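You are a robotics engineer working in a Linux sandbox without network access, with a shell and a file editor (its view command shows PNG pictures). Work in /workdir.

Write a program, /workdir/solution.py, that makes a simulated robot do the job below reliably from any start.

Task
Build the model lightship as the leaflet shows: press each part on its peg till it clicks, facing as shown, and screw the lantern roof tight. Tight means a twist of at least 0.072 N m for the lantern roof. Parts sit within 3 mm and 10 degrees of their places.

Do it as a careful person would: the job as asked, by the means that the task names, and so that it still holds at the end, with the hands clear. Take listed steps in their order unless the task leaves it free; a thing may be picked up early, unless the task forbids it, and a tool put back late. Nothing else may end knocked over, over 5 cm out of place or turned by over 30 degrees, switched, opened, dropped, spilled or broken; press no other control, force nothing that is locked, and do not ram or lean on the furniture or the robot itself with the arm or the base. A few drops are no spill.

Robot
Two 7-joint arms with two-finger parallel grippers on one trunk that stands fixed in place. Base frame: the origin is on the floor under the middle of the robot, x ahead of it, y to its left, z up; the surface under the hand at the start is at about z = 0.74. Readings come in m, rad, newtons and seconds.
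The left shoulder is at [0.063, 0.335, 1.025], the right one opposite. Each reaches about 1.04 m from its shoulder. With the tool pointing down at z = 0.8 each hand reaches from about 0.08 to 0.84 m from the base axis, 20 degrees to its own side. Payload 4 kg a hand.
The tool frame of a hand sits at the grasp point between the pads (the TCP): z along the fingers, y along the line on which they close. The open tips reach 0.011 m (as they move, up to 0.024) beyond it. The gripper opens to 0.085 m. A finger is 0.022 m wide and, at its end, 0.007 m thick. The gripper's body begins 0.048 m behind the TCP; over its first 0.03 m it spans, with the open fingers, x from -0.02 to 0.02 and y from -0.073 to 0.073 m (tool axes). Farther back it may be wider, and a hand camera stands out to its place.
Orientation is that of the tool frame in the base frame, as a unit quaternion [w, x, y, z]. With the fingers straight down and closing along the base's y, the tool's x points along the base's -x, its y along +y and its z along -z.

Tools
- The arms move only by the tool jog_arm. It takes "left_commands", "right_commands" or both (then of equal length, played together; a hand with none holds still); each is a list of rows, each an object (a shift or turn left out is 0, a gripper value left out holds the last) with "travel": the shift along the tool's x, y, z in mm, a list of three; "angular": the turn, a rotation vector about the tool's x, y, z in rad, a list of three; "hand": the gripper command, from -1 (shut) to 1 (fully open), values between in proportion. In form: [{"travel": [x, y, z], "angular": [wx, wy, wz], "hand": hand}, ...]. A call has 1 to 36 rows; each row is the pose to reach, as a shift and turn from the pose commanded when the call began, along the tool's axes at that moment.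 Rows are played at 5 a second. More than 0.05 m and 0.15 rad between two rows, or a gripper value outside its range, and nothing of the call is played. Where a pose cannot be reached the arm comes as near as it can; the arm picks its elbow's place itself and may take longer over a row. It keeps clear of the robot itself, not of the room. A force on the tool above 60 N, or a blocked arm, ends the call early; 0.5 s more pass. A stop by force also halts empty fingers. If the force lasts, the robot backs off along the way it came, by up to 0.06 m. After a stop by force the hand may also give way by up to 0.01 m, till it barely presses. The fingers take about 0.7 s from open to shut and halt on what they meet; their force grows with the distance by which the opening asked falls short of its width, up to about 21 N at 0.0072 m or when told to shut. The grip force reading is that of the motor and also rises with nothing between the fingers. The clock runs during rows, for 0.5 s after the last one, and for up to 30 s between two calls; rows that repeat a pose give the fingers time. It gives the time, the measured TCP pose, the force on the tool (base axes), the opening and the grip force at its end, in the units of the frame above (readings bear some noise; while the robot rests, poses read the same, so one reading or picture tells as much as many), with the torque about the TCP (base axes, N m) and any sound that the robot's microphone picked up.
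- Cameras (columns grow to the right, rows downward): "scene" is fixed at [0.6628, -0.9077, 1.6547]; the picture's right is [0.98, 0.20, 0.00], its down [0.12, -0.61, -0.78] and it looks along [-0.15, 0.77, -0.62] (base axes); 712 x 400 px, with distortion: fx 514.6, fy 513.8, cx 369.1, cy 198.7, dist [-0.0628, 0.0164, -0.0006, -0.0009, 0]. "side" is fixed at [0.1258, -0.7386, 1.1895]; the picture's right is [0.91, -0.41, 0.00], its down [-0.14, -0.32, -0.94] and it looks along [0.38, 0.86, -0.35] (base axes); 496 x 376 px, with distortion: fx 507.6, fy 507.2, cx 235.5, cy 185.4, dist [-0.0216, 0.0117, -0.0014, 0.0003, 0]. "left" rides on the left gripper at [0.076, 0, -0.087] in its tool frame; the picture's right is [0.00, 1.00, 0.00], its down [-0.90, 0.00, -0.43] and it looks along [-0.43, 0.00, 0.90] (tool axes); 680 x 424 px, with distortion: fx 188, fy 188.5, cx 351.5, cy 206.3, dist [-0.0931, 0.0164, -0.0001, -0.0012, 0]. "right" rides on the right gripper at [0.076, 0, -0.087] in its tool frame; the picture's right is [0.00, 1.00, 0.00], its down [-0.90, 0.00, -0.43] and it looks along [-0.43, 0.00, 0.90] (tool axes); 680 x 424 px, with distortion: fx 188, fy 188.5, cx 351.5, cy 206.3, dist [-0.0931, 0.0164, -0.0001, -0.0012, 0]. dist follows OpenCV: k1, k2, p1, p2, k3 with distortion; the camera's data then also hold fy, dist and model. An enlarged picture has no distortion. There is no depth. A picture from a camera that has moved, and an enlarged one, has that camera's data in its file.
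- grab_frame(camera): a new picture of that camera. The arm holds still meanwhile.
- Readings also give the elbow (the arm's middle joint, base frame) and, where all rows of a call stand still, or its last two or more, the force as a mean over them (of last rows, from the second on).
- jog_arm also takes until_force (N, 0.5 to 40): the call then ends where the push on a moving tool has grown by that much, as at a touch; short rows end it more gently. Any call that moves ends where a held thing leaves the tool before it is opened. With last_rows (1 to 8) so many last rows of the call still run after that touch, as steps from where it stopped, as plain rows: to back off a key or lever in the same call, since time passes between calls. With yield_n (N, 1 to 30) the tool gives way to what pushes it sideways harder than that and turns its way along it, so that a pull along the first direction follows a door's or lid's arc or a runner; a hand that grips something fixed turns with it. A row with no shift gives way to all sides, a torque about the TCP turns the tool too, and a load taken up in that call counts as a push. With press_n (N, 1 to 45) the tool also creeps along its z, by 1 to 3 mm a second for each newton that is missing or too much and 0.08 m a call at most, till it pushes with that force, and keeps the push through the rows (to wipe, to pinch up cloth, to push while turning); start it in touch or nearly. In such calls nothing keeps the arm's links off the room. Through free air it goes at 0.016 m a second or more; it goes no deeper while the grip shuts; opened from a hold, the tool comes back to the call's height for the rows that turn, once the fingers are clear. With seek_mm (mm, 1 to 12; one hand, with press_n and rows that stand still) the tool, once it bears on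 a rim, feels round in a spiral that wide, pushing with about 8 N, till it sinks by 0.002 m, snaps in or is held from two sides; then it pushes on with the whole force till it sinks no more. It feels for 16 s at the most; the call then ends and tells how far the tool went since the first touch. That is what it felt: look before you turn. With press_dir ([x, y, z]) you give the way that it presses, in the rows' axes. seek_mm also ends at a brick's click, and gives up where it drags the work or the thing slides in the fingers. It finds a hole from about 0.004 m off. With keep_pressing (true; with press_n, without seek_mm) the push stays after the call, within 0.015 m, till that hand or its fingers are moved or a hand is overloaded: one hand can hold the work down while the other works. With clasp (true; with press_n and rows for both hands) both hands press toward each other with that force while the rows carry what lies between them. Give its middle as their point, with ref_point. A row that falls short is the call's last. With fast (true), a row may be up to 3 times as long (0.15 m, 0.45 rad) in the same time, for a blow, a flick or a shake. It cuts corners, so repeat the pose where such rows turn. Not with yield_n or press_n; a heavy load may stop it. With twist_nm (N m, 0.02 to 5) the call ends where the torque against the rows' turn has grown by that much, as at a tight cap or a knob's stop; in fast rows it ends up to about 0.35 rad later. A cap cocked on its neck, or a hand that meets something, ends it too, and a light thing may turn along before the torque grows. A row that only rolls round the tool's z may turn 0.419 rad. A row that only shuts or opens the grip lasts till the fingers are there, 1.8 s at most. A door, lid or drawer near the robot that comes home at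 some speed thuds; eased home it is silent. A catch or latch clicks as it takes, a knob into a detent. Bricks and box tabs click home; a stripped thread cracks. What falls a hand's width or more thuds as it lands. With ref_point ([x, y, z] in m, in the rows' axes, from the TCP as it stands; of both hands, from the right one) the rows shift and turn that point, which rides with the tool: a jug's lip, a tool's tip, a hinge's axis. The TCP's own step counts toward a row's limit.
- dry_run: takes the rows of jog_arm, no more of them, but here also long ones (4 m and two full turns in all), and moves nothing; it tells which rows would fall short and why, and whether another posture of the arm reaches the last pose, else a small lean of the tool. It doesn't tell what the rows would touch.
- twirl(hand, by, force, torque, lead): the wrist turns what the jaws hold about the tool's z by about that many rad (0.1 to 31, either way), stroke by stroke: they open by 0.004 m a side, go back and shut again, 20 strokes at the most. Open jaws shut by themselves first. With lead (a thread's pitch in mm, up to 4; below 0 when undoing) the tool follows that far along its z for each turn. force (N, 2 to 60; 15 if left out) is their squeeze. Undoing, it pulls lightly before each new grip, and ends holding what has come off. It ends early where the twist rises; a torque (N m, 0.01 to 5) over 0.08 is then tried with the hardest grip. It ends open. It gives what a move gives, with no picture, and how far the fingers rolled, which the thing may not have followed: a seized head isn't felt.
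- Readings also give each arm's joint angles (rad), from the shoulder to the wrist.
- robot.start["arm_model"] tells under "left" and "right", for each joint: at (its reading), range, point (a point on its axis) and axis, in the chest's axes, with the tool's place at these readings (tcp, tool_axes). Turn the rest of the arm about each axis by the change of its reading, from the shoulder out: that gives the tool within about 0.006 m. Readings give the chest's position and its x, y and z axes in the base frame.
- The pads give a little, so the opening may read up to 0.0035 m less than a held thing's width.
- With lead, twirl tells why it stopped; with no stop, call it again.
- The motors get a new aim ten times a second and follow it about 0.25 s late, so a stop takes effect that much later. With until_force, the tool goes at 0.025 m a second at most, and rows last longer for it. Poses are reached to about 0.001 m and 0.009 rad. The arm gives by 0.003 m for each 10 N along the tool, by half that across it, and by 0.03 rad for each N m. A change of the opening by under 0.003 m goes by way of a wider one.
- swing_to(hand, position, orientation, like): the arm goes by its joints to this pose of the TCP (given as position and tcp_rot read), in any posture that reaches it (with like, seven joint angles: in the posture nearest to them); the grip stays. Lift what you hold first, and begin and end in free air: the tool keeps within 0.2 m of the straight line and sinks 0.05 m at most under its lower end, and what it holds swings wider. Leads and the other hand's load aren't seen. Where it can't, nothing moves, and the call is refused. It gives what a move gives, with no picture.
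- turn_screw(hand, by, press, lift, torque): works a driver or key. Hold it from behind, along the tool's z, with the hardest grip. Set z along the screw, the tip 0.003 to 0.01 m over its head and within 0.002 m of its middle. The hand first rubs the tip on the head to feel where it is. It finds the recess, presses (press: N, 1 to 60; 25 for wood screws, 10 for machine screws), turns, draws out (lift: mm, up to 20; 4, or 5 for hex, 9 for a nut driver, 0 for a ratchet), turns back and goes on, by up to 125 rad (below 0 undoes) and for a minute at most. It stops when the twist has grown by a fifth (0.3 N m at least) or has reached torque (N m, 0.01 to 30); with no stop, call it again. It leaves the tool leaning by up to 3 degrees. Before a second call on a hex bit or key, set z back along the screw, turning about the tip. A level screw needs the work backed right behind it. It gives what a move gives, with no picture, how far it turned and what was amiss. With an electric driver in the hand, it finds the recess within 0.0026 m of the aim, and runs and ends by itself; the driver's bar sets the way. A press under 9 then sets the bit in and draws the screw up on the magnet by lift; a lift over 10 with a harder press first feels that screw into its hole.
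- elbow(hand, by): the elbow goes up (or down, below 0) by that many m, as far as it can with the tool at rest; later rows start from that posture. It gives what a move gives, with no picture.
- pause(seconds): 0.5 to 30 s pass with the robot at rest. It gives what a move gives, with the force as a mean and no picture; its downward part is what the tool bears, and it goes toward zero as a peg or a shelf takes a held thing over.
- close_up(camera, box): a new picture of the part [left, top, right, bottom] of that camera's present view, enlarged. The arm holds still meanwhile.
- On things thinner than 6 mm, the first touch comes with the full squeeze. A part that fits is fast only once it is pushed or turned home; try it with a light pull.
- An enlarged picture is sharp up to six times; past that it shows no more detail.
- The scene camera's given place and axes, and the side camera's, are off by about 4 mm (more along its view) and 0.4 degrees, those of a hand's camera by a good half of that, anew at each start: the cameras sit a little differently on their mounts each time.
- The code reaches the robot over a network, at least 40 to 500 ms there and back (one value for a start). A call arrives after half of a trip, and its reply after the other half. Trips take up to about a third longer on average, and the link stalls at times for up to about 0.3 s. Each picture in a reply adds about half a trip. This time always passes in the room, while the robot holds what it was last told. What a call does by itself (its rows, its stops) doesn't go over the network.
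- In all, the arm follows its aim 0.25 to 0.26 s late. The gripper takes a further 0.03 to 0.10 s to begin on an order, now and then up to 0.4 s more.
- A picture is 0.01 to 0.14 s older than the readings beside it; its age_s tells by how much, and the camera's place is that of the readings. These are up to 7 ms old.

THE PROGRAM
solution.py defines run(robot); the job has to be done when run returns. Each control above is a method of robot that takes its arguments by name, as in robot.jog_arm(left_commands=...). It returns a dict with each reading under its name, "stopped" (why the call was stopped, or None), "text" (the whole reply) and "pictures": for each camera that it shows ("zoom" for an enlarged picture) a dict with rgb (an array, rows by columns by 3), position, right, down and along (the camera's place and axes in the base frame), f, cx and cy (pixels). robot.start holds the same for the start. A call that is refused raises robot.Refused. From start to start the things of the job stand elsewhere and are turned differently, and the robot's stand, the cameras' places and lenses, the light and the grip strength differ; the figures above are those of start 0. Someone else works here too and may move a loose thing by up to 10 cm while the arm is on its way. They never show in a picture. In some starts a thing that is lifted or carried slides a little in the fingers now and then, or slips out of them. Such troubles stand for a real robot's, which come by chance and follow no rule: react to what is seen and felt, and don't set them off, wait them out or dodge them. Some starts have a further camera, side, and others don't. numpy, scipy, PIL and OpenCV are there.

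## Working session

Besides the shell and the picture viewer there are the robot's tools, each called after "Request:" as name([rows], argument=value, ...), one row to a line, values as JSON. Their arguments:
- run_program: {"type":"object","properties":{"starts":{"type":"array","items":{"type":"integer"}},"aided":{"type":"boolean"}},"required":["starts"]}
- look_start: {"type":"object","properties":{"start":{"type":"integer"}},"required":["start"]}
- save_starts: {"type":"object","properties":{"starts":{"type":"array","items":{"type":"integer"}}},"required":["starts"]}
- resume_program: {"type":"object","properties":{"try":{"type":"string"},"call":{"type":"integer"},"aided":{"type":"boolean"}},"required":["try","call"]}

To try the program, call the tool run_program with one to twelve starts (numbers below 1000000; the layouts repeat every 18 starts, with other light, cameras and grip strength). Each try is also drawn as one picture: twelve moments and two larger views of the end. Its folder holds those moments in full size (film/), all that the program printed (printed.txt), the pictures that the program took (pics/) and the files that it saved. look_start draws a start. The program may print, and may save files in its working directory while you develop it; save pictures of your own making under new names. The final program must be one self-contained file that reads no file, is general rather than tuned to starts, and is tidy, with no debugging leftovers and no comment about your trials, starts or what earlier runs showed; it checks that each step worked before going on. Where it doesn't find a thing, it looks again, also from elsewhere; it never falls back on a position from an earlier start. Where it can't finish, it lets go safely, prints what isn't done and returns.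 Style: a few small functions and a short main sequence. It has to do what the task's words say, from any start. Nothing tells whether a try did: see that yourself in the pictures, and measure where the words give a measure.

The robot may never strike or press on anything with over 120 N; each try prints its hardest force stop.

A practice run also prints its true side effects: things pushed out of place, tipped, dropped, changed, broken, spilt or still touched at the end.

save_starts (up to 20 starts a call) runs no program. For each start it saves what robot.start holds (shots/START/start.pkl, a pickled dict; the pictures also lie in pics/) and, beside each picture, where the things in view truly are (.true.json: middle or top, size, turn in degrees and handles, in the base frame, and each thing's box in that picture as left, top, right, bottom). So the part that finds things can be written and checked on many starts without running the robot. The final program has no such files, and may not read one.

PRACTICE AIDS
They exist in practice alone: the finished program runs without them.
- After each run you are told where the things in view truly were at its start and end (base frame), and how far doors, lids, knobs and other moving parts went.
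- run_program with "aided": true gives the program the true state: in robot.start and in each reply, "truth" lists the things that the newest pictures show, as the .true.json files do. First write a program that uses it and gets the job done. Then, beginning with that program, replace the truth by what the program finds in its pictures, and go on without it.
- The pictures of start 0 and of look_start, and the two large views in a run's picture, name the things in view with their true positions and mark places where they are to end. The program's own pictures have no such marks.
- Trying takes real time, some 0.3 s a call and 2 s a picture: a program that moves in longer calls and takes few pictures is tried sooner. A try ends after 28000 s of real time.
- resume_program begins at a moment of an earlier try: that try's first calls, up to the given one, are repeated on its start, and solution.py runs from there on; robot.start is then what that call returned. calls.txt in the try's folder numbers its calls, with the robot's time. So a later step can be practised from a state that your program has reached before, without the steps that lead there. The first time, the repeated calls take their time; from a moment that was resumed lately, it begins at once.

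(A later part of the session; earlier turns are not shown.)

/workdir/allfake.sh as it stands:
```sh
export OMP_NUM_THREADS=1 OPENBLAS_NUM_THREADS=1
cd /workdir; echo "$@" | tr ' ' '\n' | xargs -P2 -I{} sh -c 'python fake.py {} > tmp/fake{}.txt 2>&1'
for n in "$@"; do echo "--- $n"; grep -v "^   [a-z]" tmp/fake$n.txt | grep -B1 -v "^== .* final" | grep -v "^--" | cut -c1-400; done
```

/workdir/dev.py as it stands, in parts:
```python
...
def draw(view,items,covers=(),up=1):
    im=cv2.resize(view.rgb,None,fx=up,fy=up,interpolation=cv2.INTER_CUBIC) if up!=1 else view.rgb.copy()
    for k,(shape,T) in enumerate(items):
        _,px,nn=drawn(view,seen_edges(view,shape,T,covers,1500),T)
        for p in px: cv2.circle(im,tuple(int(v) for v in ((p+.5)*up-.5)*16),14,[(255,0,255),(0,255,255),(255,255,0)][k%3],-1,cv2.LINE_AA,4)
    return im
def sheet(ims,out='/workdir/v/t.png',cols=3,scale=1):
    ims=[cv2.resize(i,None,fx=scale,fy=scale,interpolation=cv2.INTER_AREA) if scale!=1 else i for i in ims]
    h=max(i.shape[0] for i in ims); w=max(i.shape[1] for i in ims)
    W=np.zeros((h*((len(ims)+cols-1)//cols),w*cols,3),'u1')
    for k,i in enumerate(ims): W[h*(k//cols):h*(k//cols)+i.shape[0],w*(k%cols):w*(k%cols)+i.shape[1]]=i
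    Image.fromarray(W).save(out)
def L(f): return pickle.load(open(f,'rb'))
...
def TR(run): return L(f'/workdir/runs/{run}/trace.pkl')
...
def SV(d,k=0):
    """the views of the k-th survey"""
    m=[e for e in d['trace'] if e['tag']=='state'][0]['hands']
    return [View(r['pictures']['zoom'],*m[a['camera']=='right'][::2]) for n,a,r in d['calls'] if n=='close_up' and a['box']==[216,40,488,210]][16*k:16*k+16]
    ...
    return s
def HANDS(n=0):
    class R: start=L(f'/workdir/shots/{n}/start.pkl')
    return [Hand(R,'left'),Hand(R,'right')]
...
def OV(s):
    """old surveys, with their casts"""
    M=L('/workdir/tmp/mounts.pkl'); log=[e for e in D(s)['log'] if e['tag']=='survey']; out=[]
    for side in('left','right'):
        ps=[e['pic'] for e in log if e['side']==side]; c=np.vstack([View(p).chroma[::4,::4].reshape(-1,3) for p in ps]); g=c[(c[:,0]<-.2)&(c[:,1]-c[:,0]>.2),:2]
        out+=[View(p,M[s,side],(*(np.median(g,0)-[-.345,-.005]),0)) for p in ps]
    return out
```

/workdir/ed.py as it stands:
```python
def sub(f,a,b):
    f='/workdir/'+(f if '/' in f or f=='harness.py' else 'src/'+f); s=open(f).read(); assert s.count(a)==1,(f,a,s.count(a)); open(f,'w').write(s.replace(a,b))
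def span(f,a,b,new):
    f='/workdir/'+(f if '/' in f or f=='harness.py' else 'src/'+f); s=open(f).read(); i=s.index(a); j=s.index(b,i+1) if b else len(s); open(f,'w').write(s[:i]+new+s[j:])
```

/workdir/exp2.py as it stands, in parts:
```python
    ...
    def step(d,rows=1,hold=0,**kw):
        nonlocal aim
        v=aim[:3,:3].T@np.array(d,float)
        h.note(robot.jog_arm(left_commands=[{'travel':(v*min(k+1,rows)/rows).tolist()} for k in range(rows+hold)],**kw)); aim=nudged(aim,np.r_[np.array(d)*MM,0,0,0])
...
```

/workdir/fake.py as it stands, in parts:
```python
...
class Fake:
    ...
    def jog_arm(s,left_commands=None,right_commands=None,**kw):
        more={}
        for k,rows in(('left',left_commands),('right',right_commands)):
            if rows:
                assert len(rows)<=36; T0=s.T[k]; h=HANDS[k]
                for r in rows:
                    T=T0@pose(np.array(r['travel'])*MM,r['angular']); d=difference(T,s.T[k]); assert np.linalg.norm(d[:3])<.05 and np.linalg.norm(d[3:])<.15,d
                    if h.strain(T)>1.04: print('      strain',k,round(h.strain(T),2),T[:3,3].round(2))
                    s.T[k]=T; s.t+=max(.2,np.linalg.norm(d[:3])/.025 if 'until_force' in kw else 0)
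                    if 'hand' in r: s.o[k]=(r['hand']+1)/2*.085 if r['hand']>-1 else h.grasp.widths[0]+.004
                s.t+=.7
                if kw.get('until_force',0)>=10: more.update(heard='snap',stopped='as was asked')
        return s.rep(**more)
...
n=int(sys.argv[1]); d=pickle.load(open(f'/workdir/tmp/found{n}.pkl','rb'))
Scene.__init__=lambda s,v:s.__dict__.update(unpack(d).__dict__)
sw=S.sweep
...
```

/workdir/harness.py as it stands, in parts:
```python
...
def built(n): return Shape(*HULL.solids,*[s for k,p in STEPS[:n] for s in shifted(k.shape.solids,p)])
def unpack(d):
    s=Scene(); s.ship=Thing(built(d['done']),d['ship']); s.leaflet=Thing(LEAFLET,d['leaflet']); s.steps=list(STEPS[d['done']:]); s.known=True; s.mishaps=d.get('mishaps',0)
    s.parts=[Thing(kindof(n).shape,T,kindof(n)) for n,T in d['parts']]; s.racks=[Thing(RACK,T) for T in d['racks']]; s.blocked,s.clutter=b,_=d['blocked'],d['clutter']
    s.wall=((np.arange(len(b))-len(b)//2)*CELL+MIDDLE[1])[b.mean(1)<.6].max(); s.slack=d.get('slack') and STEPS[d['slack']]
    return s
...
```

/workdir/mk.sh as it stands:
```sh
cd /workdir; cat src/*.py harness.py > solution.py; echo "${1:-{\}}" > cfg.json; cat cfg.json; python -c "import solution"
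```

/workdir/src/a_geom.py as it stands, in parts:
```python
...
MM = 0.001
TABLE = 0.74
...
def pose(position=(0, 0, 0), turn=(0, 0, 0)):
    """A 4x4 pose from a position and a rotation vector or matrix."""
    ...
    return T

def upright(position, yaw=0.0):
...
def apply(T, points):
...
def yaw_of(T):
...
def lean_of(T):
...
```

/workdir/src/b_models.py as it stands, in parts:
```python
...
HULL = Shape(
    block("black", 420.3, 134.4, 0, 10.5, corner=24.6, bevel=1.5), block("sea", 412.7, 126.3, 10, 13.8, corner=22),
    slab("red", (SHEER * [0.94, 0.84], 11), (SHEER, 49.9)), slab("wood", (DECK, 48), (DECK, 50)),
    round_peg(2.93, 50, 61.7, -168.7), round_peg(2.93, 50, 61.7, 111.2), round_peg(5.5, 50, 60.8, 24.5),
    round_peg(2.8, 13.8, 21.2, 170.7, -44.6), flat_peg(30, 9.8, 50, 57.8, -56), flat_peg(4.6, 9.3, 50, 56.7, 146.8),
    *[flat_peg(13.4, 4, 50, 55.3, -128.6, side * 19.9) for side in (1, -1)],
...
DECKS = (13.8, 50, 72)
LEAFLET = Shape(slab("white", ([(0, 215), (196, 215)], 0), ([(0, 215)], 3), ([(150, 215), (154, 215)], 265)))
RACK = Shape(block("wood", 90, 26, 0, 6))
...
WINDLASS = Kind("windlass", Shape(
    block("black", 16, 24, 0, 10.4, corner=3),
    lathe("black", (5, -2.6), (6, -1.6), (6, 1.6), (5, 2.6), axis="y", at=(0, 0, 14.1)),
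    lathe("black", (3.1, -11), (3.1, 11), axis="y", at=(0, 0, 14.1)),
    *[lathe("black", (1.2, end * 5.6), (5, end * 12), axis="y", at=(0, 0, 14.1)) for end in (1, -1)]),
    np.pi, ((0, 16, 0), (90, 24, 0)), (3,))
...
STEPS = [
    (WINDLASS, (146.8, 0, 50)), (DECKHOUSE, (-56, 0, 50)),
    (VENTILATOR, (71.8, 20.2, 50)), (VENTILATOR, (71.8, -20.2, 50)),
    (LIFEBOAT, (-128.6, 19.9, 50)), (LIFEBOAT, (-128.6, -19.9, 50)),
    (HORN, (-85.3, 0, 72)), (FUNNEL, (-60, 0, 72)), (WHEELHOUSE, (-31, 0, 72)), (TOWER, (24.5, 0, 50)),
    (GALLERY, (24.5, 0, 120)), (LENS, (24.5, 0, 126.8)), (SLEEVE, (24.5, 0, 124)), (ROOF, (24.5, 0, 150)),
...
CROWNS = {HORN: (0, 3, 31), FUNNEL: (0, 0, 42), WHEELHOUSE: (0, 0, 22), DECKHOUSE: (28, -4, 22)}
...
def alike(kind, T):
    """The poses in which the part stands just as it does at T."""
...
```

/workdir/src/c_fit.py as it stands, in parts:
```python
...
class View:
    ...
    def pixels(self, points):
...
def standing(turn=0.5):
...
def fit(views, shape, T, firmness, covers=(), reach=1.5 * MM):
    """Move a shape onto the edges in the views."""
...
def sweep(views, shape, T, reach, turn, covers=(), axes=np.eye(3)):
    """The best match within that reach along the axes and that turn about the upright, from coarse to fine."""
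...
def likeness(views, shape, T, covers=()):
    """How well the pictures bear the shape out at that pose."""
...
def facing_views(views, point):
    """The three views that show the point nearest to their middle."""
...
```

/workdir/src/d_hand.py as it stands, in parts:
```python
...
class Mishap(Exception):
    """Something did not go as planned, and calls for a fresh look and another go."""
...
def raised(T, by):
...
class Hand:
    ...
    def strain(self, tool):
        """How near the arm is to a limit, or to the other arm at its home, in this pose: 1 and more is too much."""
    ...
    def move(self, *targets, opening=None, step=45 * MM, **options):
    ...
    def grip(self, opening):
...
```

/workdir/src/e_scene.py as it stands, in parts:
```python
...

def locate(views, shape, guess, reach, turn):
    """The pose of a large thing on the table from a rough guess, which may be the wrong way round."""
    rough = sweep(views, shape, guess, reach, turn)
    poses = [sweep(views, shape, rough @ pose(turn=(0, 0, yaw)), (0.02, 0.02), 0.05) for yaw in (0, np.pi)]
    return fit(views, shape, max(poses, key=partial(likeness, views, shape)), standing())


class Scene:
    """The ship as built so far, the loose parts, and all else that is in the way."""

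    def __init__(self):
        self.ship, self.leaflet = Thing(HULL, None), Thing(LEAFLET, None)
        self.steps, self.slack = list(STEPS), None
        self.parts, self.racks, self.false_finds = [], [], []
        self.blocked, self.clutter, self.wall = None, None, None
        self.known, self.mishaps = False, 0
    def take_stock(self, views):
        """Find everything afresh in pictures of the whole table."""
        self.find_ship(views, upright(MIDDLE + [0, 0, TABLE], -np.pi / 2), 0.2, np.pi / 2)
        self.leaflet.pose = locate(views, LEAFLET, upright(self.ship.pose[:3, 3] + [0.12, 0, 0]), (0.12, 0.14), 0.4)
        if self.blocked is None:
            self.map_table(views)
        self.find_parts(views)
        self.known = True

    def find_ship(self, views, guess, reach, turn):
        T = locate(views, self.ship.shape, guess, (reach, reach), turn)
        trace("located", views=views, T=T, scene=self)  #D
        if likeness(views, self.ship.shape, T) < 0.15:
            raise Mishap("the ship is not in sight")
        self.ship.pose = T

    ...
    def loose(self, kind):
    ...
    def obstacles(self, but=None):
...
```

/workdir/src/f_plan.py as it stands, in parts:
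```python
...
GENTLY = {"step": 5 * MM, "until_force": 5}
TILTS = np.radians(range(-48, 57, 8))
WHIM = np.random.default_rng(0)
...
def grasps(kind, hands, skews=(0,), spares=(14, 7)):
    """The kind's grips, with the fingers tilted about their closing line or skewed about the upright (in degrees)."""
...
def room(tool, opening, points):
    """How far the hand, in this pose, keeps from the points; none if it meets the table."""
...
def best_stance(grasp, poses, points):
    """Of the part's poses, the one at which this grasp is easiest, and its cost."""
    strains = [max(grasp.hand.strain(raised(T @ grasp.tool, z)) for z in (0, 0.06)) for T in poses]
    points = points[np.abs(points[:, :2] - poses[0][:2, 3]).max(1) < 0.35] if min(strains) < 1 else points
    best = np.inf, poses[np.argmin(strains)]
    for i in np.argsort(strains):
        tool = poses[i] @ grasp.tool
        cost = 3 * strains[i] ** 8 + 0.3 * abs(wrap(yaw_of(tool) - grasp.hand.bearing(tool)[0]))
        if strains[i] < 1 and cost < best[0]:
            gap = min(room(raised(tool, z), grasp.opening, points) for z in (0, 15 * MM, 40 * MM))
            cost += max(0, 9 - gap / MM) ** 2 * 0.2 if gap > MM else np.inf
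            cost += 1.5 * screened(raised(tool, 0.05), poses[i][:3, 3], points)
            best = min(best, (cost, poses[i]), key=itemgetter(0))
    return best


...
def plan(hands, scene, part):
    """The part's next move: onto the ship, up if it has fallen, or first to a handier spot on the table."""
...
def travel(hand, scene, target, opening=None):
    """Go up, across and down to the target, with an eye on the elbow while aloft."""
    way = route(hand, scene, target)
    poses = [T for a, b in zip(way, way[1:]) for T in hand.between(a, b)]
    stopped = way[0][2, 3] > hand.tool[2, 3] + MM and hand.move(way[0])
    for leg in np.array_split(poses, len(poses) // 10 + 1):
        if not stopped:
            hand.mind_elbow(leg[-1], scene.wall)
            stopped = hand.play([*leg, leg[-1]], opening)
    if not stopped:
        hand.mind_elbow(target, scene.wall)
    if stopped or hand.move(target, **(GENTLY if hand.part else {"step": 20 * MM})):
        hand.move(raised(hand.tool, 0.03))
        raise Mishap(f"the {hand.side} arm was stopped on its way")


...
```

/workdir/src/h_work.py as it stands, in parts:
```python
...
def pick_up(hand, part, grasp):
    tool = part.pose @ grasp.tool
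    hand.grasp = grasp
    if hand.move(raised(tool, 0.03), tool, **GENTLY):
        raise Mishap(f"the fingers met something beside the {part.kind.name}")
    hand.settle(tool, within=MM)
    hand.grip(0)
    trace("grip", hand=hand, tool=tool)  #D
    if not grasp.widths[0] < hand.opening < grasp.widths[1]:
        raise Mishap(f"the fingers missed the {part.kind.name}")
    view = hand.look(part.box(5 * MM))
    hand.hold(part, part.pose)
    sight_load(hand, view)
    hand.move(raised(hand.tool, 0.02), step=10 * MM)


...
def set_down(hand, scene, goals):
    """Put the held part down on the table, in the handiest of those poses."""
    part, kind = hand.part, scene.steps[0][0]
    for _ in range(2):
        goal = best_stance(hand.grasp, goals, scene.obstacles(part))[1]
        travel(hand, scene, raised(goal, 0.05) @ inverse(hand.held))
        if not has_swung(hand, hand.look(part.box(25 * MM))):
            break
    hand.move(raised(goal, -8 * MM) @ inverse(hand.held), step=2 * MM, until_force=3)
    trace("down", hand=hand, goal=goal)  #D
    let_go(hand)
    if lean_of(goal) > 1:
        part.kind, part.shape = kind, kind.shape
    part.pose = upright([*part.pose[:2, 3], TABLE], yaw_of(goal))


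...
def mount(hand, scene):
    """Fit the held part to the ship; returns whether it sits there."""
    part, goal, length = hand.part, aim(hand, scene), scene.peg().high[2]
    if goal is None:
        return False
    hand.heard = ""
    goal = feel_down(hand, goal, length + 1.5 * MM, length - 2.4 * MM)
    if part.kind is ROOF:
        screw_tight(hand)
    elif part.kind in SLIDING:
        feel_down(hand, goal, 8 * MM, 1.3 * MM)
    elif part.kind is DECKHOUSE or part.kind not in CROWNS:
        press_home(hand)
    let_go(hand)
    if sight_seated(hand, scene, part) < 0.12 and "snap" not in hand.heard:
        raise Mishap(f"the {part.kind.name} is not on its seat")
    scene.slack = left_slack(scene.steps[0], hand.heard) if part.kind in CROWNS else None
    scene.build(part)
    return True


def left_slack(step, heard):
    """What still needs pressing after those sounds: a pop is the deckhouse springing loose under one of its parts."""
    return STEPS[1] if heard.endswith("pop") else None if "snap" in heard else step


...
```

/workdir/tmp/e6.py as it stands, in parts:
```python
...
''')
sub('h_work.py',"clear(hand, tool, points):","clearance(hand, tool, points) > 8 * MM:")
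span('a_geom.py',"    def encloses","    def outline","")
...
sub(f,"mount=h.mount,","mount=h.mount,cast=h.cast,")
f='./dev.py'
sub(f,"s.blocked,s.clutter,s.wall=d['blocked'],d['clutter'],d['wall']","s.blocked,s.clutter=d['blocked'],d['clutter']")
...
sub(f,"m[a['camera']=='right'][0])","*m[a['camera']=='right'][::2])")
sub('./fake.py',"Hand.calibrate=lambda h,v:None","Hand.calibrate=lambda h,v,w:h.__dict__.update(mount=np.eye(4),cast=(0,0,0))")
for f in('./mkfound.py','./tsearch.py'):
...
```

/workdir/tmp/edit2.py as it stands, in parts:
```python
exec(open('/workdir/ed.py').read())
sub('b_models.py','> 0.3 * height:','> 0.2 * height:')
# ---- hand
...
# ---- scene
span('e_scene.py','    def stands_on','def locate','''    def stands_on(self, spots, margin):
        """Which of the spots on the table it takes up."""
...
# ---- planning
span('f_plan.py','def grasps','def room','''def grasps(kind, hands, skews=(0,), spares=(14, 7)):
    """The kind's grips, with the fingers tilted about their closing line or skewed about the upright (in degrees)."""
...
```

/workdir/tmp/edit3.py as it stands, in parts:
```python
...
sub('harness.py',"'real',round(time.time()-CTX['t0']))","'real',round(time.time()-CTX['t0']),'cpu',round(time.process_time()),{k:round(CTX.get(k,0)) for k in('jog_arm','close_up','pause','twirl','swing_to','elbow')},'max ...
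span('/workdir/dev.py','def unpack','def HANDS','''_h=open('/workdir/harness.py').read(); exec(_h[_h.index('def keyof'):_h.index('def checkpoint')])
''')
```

```bash
cd /workdir; cat > tmp/edit4.py <<'E'
exec(open('/workdir/ed.py').read())
span('./dev.py','def unpack','def HANDS','''_h=open('/workdir/harness.py').read(); exec(_h[_h.index('def keyof'):_h.index('def checkpoint')])
''')
sub('f_plan.py','range(-48, 57, 8)','range(-40, 57, 8)')
sub('f_plan.py','''    points = points[np.abs(points[:, :2] - poses[0][:2, 3]).max(1) < 0.35] if min(strains) < 1 else points
''','''    foot = poses[0][2, 3] if lean_of(poses[0]) < 1 else TABLE
    points = points[(points[:, 2] > foot + MM) & (np.abs(points[:, :2] - poses[0][:2, 3]) < 0.35).all(1)]
''')
sub('f_plan.py','''hand.move(target, **(GENTLY if hand.part else {"step": 20 * MM})):''','''hand.move(target, **GENTLY):''')
sub('h_work.py','''    if lean_of(goal) > 1:
        part.kind, part.shape = kind, kind.shape
    part.pose = upright([*part.pose[:2, 3], TABLE], yaw_of(goal))
''','''    part.pose = upright([*apply(part.pose, part.shape.centre)[:2], TABLE], yaw_of(goal))
    if lean_of(goal) > 1:
        part.kind, part.shape = kind, kind.shape
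''')
sub('h_work.py','''        hand.grip(0)
    raise Mishap(f"the {hand.part.kind.name} does not click")''','''        hand.grip(0)
    if "snap" not in hand.heard:
        raise Mishap(f"the {hand.part.kind.name} does not click")''')
sub('h_work.py','left_slack(scene.steps[0], hand.heard) if part.kind in CROWNS else None','left_slack(scene.steps[0], hand.heard)')
sub('h_work.py','''    return STEPS[1] if heard.endswith("pop") else None if "snap" in heard else step
''','''    if heard.endswith("pop"):
        return STEPS[1]
    return step if step[0] in CROWNS and "snap" not in heard else None
''')
sub('./fake.py',"Scene.__init__=lambda s,v:s.__dict__.update(unpack(d).__dict__)","Scene.take_stock=lambda s,v:s.__dict__.update(unpack(d).__dict__)\nS.has_swung=lambda *a:False")
sub('./fake.py',"if kw.get('until_force',0)>=10:","if kw.get('until_force',0)>=8:")
sub('./fake.py',"if r['hand']>-1 else h.grasp.widths[0]+.004","if r['hand']>-1 or not h.grasp else h.grasp.widths[0]/.65")
E
python tmp/edit4.py; bash mk.sh '{"halt":2}'; time bash allfake.sh 3 6
```

```text
{"halt":2}
--- 3
== 16 mast call 446 t 716.8 real 63 right final cost 2.1 tilt 8.0 w [12.0 26.0] head 15.0 29.0 at [707.5 -240.3]
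calls 474 t 764.1 real 65 cpu 61 {'jog_arm': 2, 'close_up': 0, 'pause': 0, 'twirl': 0, 'swing_to': 0, 'elbow': 0} max elbow y 0.36711600676366096
--- 6
== 0 windlass call 40 t 50.6 real 19 left RELAY cost 35.7 tilt 40.0 w [26.4 40.4] head 153.0 -125.0 at [905.0 320.0]
== 16 mast call 481 t 815.0 real 68 right final cost 2.1 tilt 8.0 w [12.0 26.0] head 15.0 18.0 at [707.6 -240.5]
calls 509 t 862.5 real 70 cpu 65 {'jog_arm': 2, 'close_up': 0, 'pause': 0, 'twirl': 0, 'swing_to': 0, 'elbow': 0} max elbow y 0.3820703087131552
real	1m11.509s
user	2m5.818s
sys	0m1.407s
```

```bash
cd /workdir; cat > tmp/e3.py <<'E'
exec(open('dev.py').read())
d=TR('016_start24'); H=HANDS(6)
for e in [e for e in d['trace'] if e['tag']=='scene']:
    sc=unpack(e['scene']); p=sc.loose(WINDLASS)[0]; t0=time.time(); m=plan(H,sc,p)
    print(p.pose[:3,3],np.degrees(yaw_of(p.pose)),sc.leaflet.pose[:3,3],np.degrees(yaw_of(sc.leaflet.pose)),m.cost,m.final,time.time()-t0)
    pts=sc.obstacles(p)
    res=[]
    for g in grasps(WINDLASS,H[:1],skews=(0,10,-10,20,-20,35,-35)):
        for T in alike(WINDLASS,p.pose):
            tool=T@g.tool; s=max(g.hand.strain(raised(tool,z)) for z in(0,.06))
            if s<1.05:
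                q=pts[(pts[:,2]>TABLE+MM)&(np.abs(pts[:,:2]-T[:2,3])<.35).all(1)]
                gap=min(room(raised(tool,z),g.opening,q) for z in(0,.015,.04))
                if gap>-.003: res.append((round(g.cost,1),round(s,3),round(gap*1e3,1),round(np.degrees(np.pi-lean_of(tool))),round(np.degrees(yaw_of(tool))),round(g.opening*1e3)))
    print(sorted(res)[:25]); break
v=facing_views(SV(d),p.pose[:3,3])
sheet([draw(x,[(LEAFLET,sc.leaflet.pose),(p.shape,p.pose)]) for x in v[:2]],cols=2)
E
python tmp/e3.py
```

```text
[0.906 0.321 0.74 ] 8.032444889342875 [0.785 0.081 0.74 ] -0.20137111133004487 inf True 17.912760972976685
[]
```

View /workdir/v/t.png

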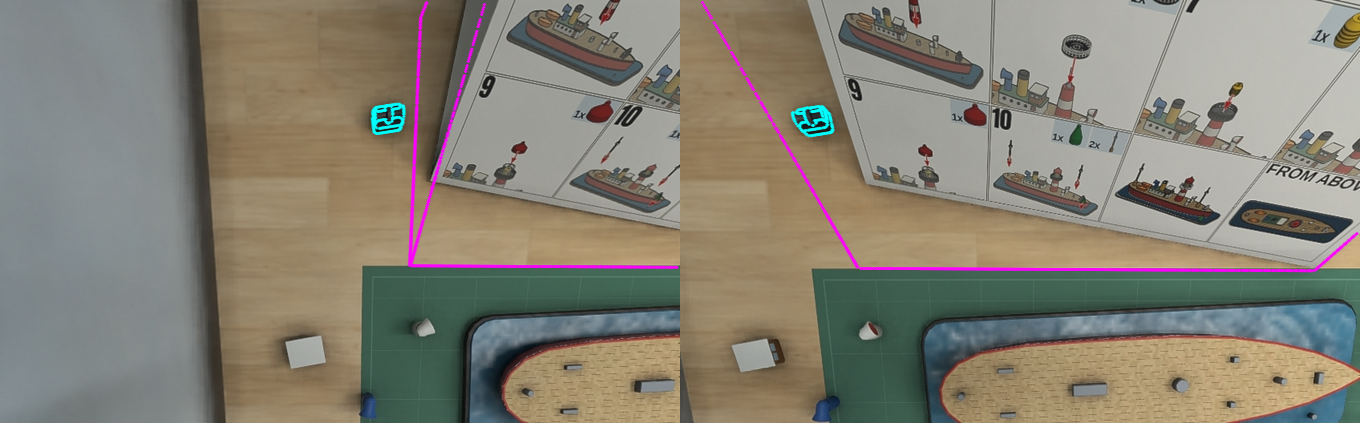

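```bash
cd /workdir; ls runs; cat > tmp/e4.py <<'E'
exec(open('dev.py').read())
for n in range(18):
    t=[x for f in glob.glob(f'shots/{n}/**/*scene*.true.json',recursive=True) for x in json.load(open(f))] if n else None
    fs=glob.glob(f'shots/{n}/**/*scene*.true.json',recursive=True)
    j=json.load(open(fs[0])); j=j if isinstance(j,list) else j.get('things',j)
    l=[x for x in j if 'leaflet' in x['name']]
    f=L(f'tmp/found{n}.pkl')
    print(n,[{k:v for k,v in x.items() if k in('centre','middle','size','yaw','turn','top')} for x in l],f['leaflet'][:2,3],round(np.degrees(yaw_of(f['leaflet'])),1),'ship',f['ship'][:2,3],round(np.degrees(yaw_of(f['ship']))))
E
python tmp/e4.py
```

```text
002_start0
003_start0
004_start0
005_start0
006_start0
006_start15
006_start6
007_start0
007_start14
008_start0
009_start0
010_start0
011_start0
011_start1
011_start2
011_start3
011_start4
011_start5
011_start6
011_start7
011_start8
012_start10
012_start11
012_start12
012_start13
012_start14
012_start15
012_start16
012_start17
012_start9
013_start0
013_start8
014_start0
014_start8
015_start18
015_start26
016_start19
016_start20
016_start21
016_start22
016_start23
016_start24
017_start22
018_start22
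019_start22
020_start22
0 [] [0.669 0.147] -4.1 ship [0.554 0.11 ] -88
1 [] [0.633 0.07 ] -2.5 ship [0.506 0.009] -91
2 [] [0.612 0.019] 0.7 ship [0.49 0.03] -90
3 [] [ 0.836 -0.012] -11.3 ship [0.685 0.033] -91
4 [] [0.631 0.036] 4.0 ship [0.522 0.056] -90
5 [] [0.744 0.039] 0.3 ship [0.605 0.036] -88
6 [] [0.821 0.068] -9.4 ship [0.681 0.028] -87
7 [] [0.686 0.106] 4.1 ship [0.579 0.039] -91
8 [] [0.698 0.027] -1.9 ship [0.543 0.003] -93
9 [] [0.744 0.03 ] -8.0 ship [0.583 0.006] -94
10 [] [0.621 0.092] -1.7 ship [0.471 0.099] -90
11 [] [0.623 0.064] -5.9 ship [0.499 0.021] -92
12 [] [0.627 0.137] -5.2 ship [0.487 0.072] -89
13 [] [0.736 0.124] -0.5 ship [0.587 0.098] -92
14 [] [0.616 0.097] -0.2 ship [0.507 0.128] -90
15 [] [0.661 0.096] -2.9 ship [0.557 0.115] -91
16 [] [0.734 0.023] -12.6 ship [0.595 0.005] -90
17 [] [0.683 0.129] -1.2 ship [0.54 0.08] -90
```

```bash
cd /workdir; export OMP_NUM_THREADS=1 OPENBLAS_NUM_THREADS=1; cat > tmp/e5.py <<'E'
exec(open('dev.py').read())
d=TR('016_start24'); V=SV(d); sc=unpack([e for e in d['trace'] if e['tag']=='scene'][0]['scene'])
t0=time.time()
for yaw in np.linspace(-.3,.3,7):
    T=sweep(V,LEAFLET,upright(sc.ship.pose[:3,3]+[.12,0,0],yaw),(.12,.14),.05); T=fit(V,LEAFLET,T,standing())
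    print(round(yaw,2),T[:2,3],round(np.degrees(yaw_of(T)),1),round(likeness(V,LEAFLET,T),3),round(time.time()-t0,1))
T=upright((.821,.068,TABLE),np.radians(-9.4)); T=fit(V,LEAFLET,sweep(V,LEAFLET,T,(.02,.02),.03),standing()); print(T[:2,3],np.degrees(yaw_of(T)),likeness(V,LEAFLET,T))
# ortho picture of the leaflet's face
ims=[]
for v in V:
    u,s=np.meshgrid(np.arange(230,-230,-.7),np.arange(320,-10,-.7)); a=np.arctan2(150,265)
    P=apply(T,np.stack([s*np.sin(a),u,3+s*np.cos(a)],-1)*MM); px=v.pixels(P).astype('f4'); im=cv2.remap(v.rgb,px[...,0],px[...,1],cv2.INTER_LINEAR); ims.append(im)
ims=sorted(ims,key=lambda i:-(i.sum(2)>0).mean())[:4]
for im in ims:
    for k in range(0,330,20): cv2.putText(im,str(k),(0,int((320-k)/.7)+3),0,.35,(255,0,0)); im[int((320-k)/.7)%len(im),25:35]=(255,0,0)
    for k in range(-220,230,40): cv2.putText(im,str(k),(int((230-k)/.7)-8,462),0,.35,(255,0,0)); im[440:450,int((230-k)/.7)]=(255,0,0)
sheet(ims,cols=2)
E
python tmp/e5.py
```

```text
-0.3 [0.828 0.079] -11.7 0.46 2.4
-0.2 [0.822 0.08 ] -9.6 0.591 4.4
-0.1 [0.785 0.081] -0.2 0.26 6.6
0.0 [0.785 0.081] -0.2 0.259 8.3
0.1 [0.786 0.081] 0.1 0.258 10.5
0.2 [0.765 0.057] 9.9 0.073 12.3
0.3 [0.754 0.03 ] 15.4 0.067 14.1
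[0.822 0.08 ] -9.619647510943041 0.604108995606985
```

View /workdir/v/t.png

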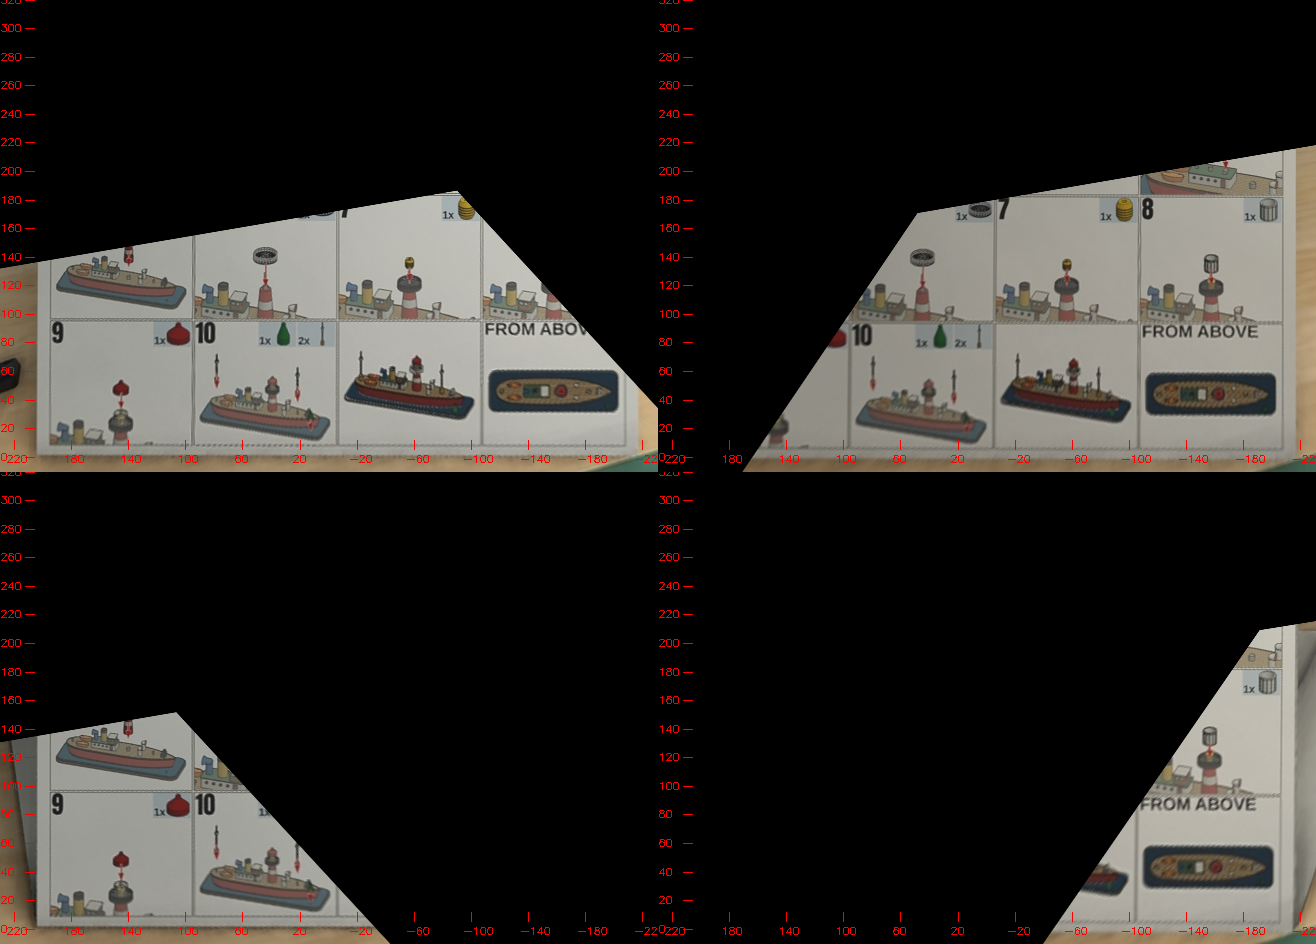

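```bash
cd /workdir; export OMP_NUM_THREADS=1 OPENBLAS_NUM_THREADS=1; cat > tmp/edit5.py <<'E'
exec(open('/workdir/ed.py').read())
sub('b_models.py','([(0, 215), (196, 215)], 0), ([(0, 215)], 3), ([(150, 215), (154, 215)], 265)','([(0, 210), (196, 210)], 0), ([(0, 210)], 3), ([(150, 210), (154, 210)], 265)')
span('e_scene.py','def locate','class Scene','''def locate(views, shape, guesses, reach):
    """The pose of a large thing on the table, from the best of several rough guesses."""
    poses = [fit(views, shape, sweep(views, shape, guess, reach, 0.05), standing()) for guess in guesses]
    return max(poses, key=partial(likeness, views, shape))


''')
sub('e_scene.py','''        self.leaflet.pose = locate(views, LEAFLET, upright(self.ship.pose[:3, 3] + [0.12, 0, 0]), (0.12, 0.14), 0.4)
''','''        behind = [upright(self.ship.pose[:3, 3] + [0.13, 0, 0], yaw) for yaw in np.linspace(-0.4, 0.4, 9)]
        self.leaflet.pose = locate(views, LEAFLET, behind, (0.12, 0.14))
''')
sub('e_scene.py','''        T = locate(views, self.ship.shape, guess, (reach, reach), turn)
''','''        rough = sweep(views, self.ship.shape, guess, (reach, reach), turn)
        T = locate(views, self.ship.shape, [rough, rough @ upright((0, 0, 0), np.pi)], (0.02, 0.02))
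''')
E
python tmp/edit5.py; cat > tmp/e6.py <<'E'
exec(open('dev.py').read())
for s in sys.argv[1:]:
    V=SV(TR(s)) if '_' in s else OV(int(s)); n=int(s.split('start')[-1])%18
    sc=Scene(); Scene.find_parts=lambda *a:0; t0=time.time(); sc.take_stock(V); f=L(f'tmp/found{n}.pkl')
    print(s,'ship %.2f'%likeness(V,HULL,sc.ship.pose),((sc.ship.pose-f['ship'])[:2,3]*1e3).round(1),'leaflet %.2f'%likeness(V,LEAFLET,sc.leaflet.pose),((sc.leaflet.pose-f['leaflet'])[:2,3]*1e3).round(1),round(np.degrees(yaw_of(sc.leaflet.pose)),1),round(np.degrees(yaw_of(f['leaflet'])),1),'wall',round(sc.wall,3),round(time.time()-t0),flush=True)
    if '_' not in s: f.update(leaflet=sc.leaflet.pose,blocked=sc.blocked,clutter=sc.clutter); pickle.dump(f,open(f'tmp/found{n}.pkl','wb'))
E
(python tmp/e6.py 0 1 2 3 4 5 6 7 8 016_start19 016_start20 016_start21 > tmp/o1.txt &  python tmp/e6.py 9 10 11 12 13 14 15 16 17 016_start22 016_start23 016_start24 > tmp/o2.txt; wait); cat tmp/o1.txt tmp/o2.txt
```

```text
0 ship 0.54 [0.3 0.8] leaflet 0.58 [-0.3 -5. ] -4.1 -4.1 wall 0.526 44
1 ship 0.66 [1.4 0.1] leaflet 0.53 [-0.1  5.7] -2.6 -2.5 wall 0.478 46
2 ship 0.70 [-0.1 -0.1] leaflet 0.54 [0.3 6. ] 0.9 0.7 wall 0.478 44
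3 ship 0.70 [ 0.6 -0.8] leaflet 0.68 [0.9 4.8] -11.3 -11.3 wall 0.478 46
4 ship 0.65 [-0.8 -0.6] leaflet 0.60 [-0.4  5.2] 4.0 4.0 wall 0.526 47
5 ship 0.54 [-0.3 -0. ] leaflet 0.58 [0.5 4.8] 0.3 0.3 wall 0.478 43
6 ship 0.71 [ 0.7 -1.2] leaflet 0.63 [0.  5.8] -9.8 -9.4 wall 0.478 41
7 ship 0.57 [-0.5  0.8] leaflet 0.57 [-1.1 -5.6] 4.1 4.1 wall 0.478 37
8 ship 0.64 [ 1.1 -0.8] leaflet 0.62 [0.3 5.2] -1.6 -1.9 wall 0.478 44
016_start19 ship 0.62 [-0.2 -0.4] leaflet 0.61 [-2.8 -0.7] -2.5 -2.6 wall 0.478 57
016_start20 ship 0.62 [-0.8  0.1] leaflet 0.59 [-1.8 -0.8] 0.8 0.9 wall 0.478 59
016_start21 ship 0.65 [-0.5 -0.3] leaflet 0.70 [-0.5  0.4] -11.2 -11.3 wall 0.478 53
9 ship 0.60 [-0.  -0.5] leaflet 0.63 [0.8 4.9] -7.9 -8.0 wall 0.478 42
10 ship 0.58 [-0.7 -0.1] leaflet 0.53 [-0.2 -5. ] -1.7 -1.7 wall 0.526 45
11 ship 0.66 [-0.3 -0.6] leaflet 0.56 [0.5 5. ] -5.9 -5.9 wall 0.478 44
12 ship 0.65 [-0.6  0.2] leaflet 0.52 [ 0.4 -4.4] -5.5 -5.2 wall 0.526 48
13 ship 0.57 [-0.1 -0.9] leaflet 0.60 [-0. -5.] -0.5 -0.5 wall 0.526 44
14 ship 0.63 [-1.   0.5] leaflet 0.53 [-0.  -5.2] -0.2 -0.2 wall 0.574 46
15 ship 0.56 [ 1.3 -0.4] leaflet 0.57 [-0.3 -5.1] -2.9 -2.9 wall 0.526 42
16 ship 0.60 [-0.  -0.2] leaflet 0.62 [1.6 4.7] -12.7 -12.6 wall 0.478 38
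17 ship 0.66 [-0.9 -0.7] leaflet 0.56 [-0.1 -4.8] -1.2 -1.2 wall 0.526 41
016_start22 ship 0.63 [-1.5 -0.2] leaflet 0.65 [-1.1  0.3] 3.8 4.0 wall 0.526 58
016_start23 ship 0.65 [-1.  -0.2] leaflet 0.64 [-0.6 -0.3] 0.0 0.3 wall 0.478 53
016_start24 ship 0.63 [0.8 0.1] leaflet 0.71 [1.4 1.6] -10.1 -9.8 wall 0.478 54
```

```bash
cd /workdir; export OMP_NUM_THREADS=1 OPENBLAS_NUM_THREADS=1; cat > tmp/e3.py <<'E'
exec(open('dev.py').read())
H=HANDS(6); sc=unpack(L('tmp/found6.pkl')); p=sc.loose(WINDLASS)[0]; t0=time.time(); m=plan(H,sc,p)
print(p.pose[:3,3],np.degrees(yaw_of(p.pose)),m.cost,m.final,time.time()-t0)
pts=sc.obstacles(p)
res=[]
for g in grasps(WINDLASS,H[:1],skews=(0,10,-10,20,-20,35,-35)):
    for T in alike(WINDLASS,p.pose):
        tool=T@g.tool; s=max(g.hand.strain(raised(tool,z)) for z in(0,.06))
        if s<1.0:
            q=pts[(pts[:,2]>TABLE+MM)&(np.abs(pts[:,:2]-T[:2,3])<.35).all(1)]
            gap=min(room(raised(tool,z),g.opening,q) for z in(0,.015,.04))
            if gap>.001: res.append((round(float(g.cost),1),round(float(s),3),round(float(gap)*1e3,1),round(np.degrees(np.pi-lean_of(tool))),round(np.degrees(yaw_of(tool))),round(g.opening*1e3)))
for r in sorted(res)[:25]: print(r)
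E
python tmp/e3.py; (python tplan.py 0 1 2 3 4 5 6 7 8 > tmp/o1.txt & python tplan.py 9 10 11 12 13 14 15 16 17 > tmp/o2.txt; wait); cat tmp/o1.txt tmp/o2.txt
```

```text
[0.905 0.32  0.74 ] 8.0 36.57610179307542 False 17.850952863693237
(21.8, 0.798, 1.8, 40, -12, 33)
(21.8, 0.798, 1.8, 40, -12, 33)
(21.8, 0.928, 1.8, 40, 168, 33)
(21.8, 0.928, 1.8, 40, 168, 33)
(23.2, 0.887, 4.8, 32, -27, 40)
(23.2, 0.887, 4.8, 32, -27, 40)
(23.2, 0.887, 4.8, 32, 153, 40)
(23.2, 0.887, 4.8, 32, 153, 40)
(24.6, 0.887, 5.7, 32, -27, 33)
(24.6, 0.887, 5.7, 32, -27, 33)
(24.6, 0.887, 5.7, 32, 153, 33)
(24.6, 0.887, 5.7, 32, 153, 33)
(24.9, 0.746, 6.6, 40, -27, 40)
(24.9, 0.746, 6.6, 40, -27, 40)
(24.9, 0.767, 6.6, 40, 153, 40)
(24.9, 0.767, 6.6, 40, 153, 40)
(26.3, 0.746, 8.8, 40, -27, 33)
(26.3, 0.746, 8.8, 40, -27, 33)
(26.3, 0.767, 8.8, 40, 153, 33)
(26.3, 0.767, 8.8, 40, 153, 33)
0: 13s
1: 20s
2: wheelhou 9 t32 w34; 22s
3: 33s
4: 15s
5: 13s
6: windlass RELAY 37 t40 w26; 38s
7: wheelhou 14 t24 w34; 20s
8: 12s
9: 13s
10: 15s
11: 21s
12: ventilat 10 t32 w14; lifeboat 9 t32 w16; 27s
13: fog horn 11 t16 w13; 22s
14: lifeboat 10 t8 w16; 25s
15: 11s
16: 13s
17: 11s
```

```bash
cd /workdir; bash mk.sh '{"halt":3}'
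```

```text
{"halt":3}
```

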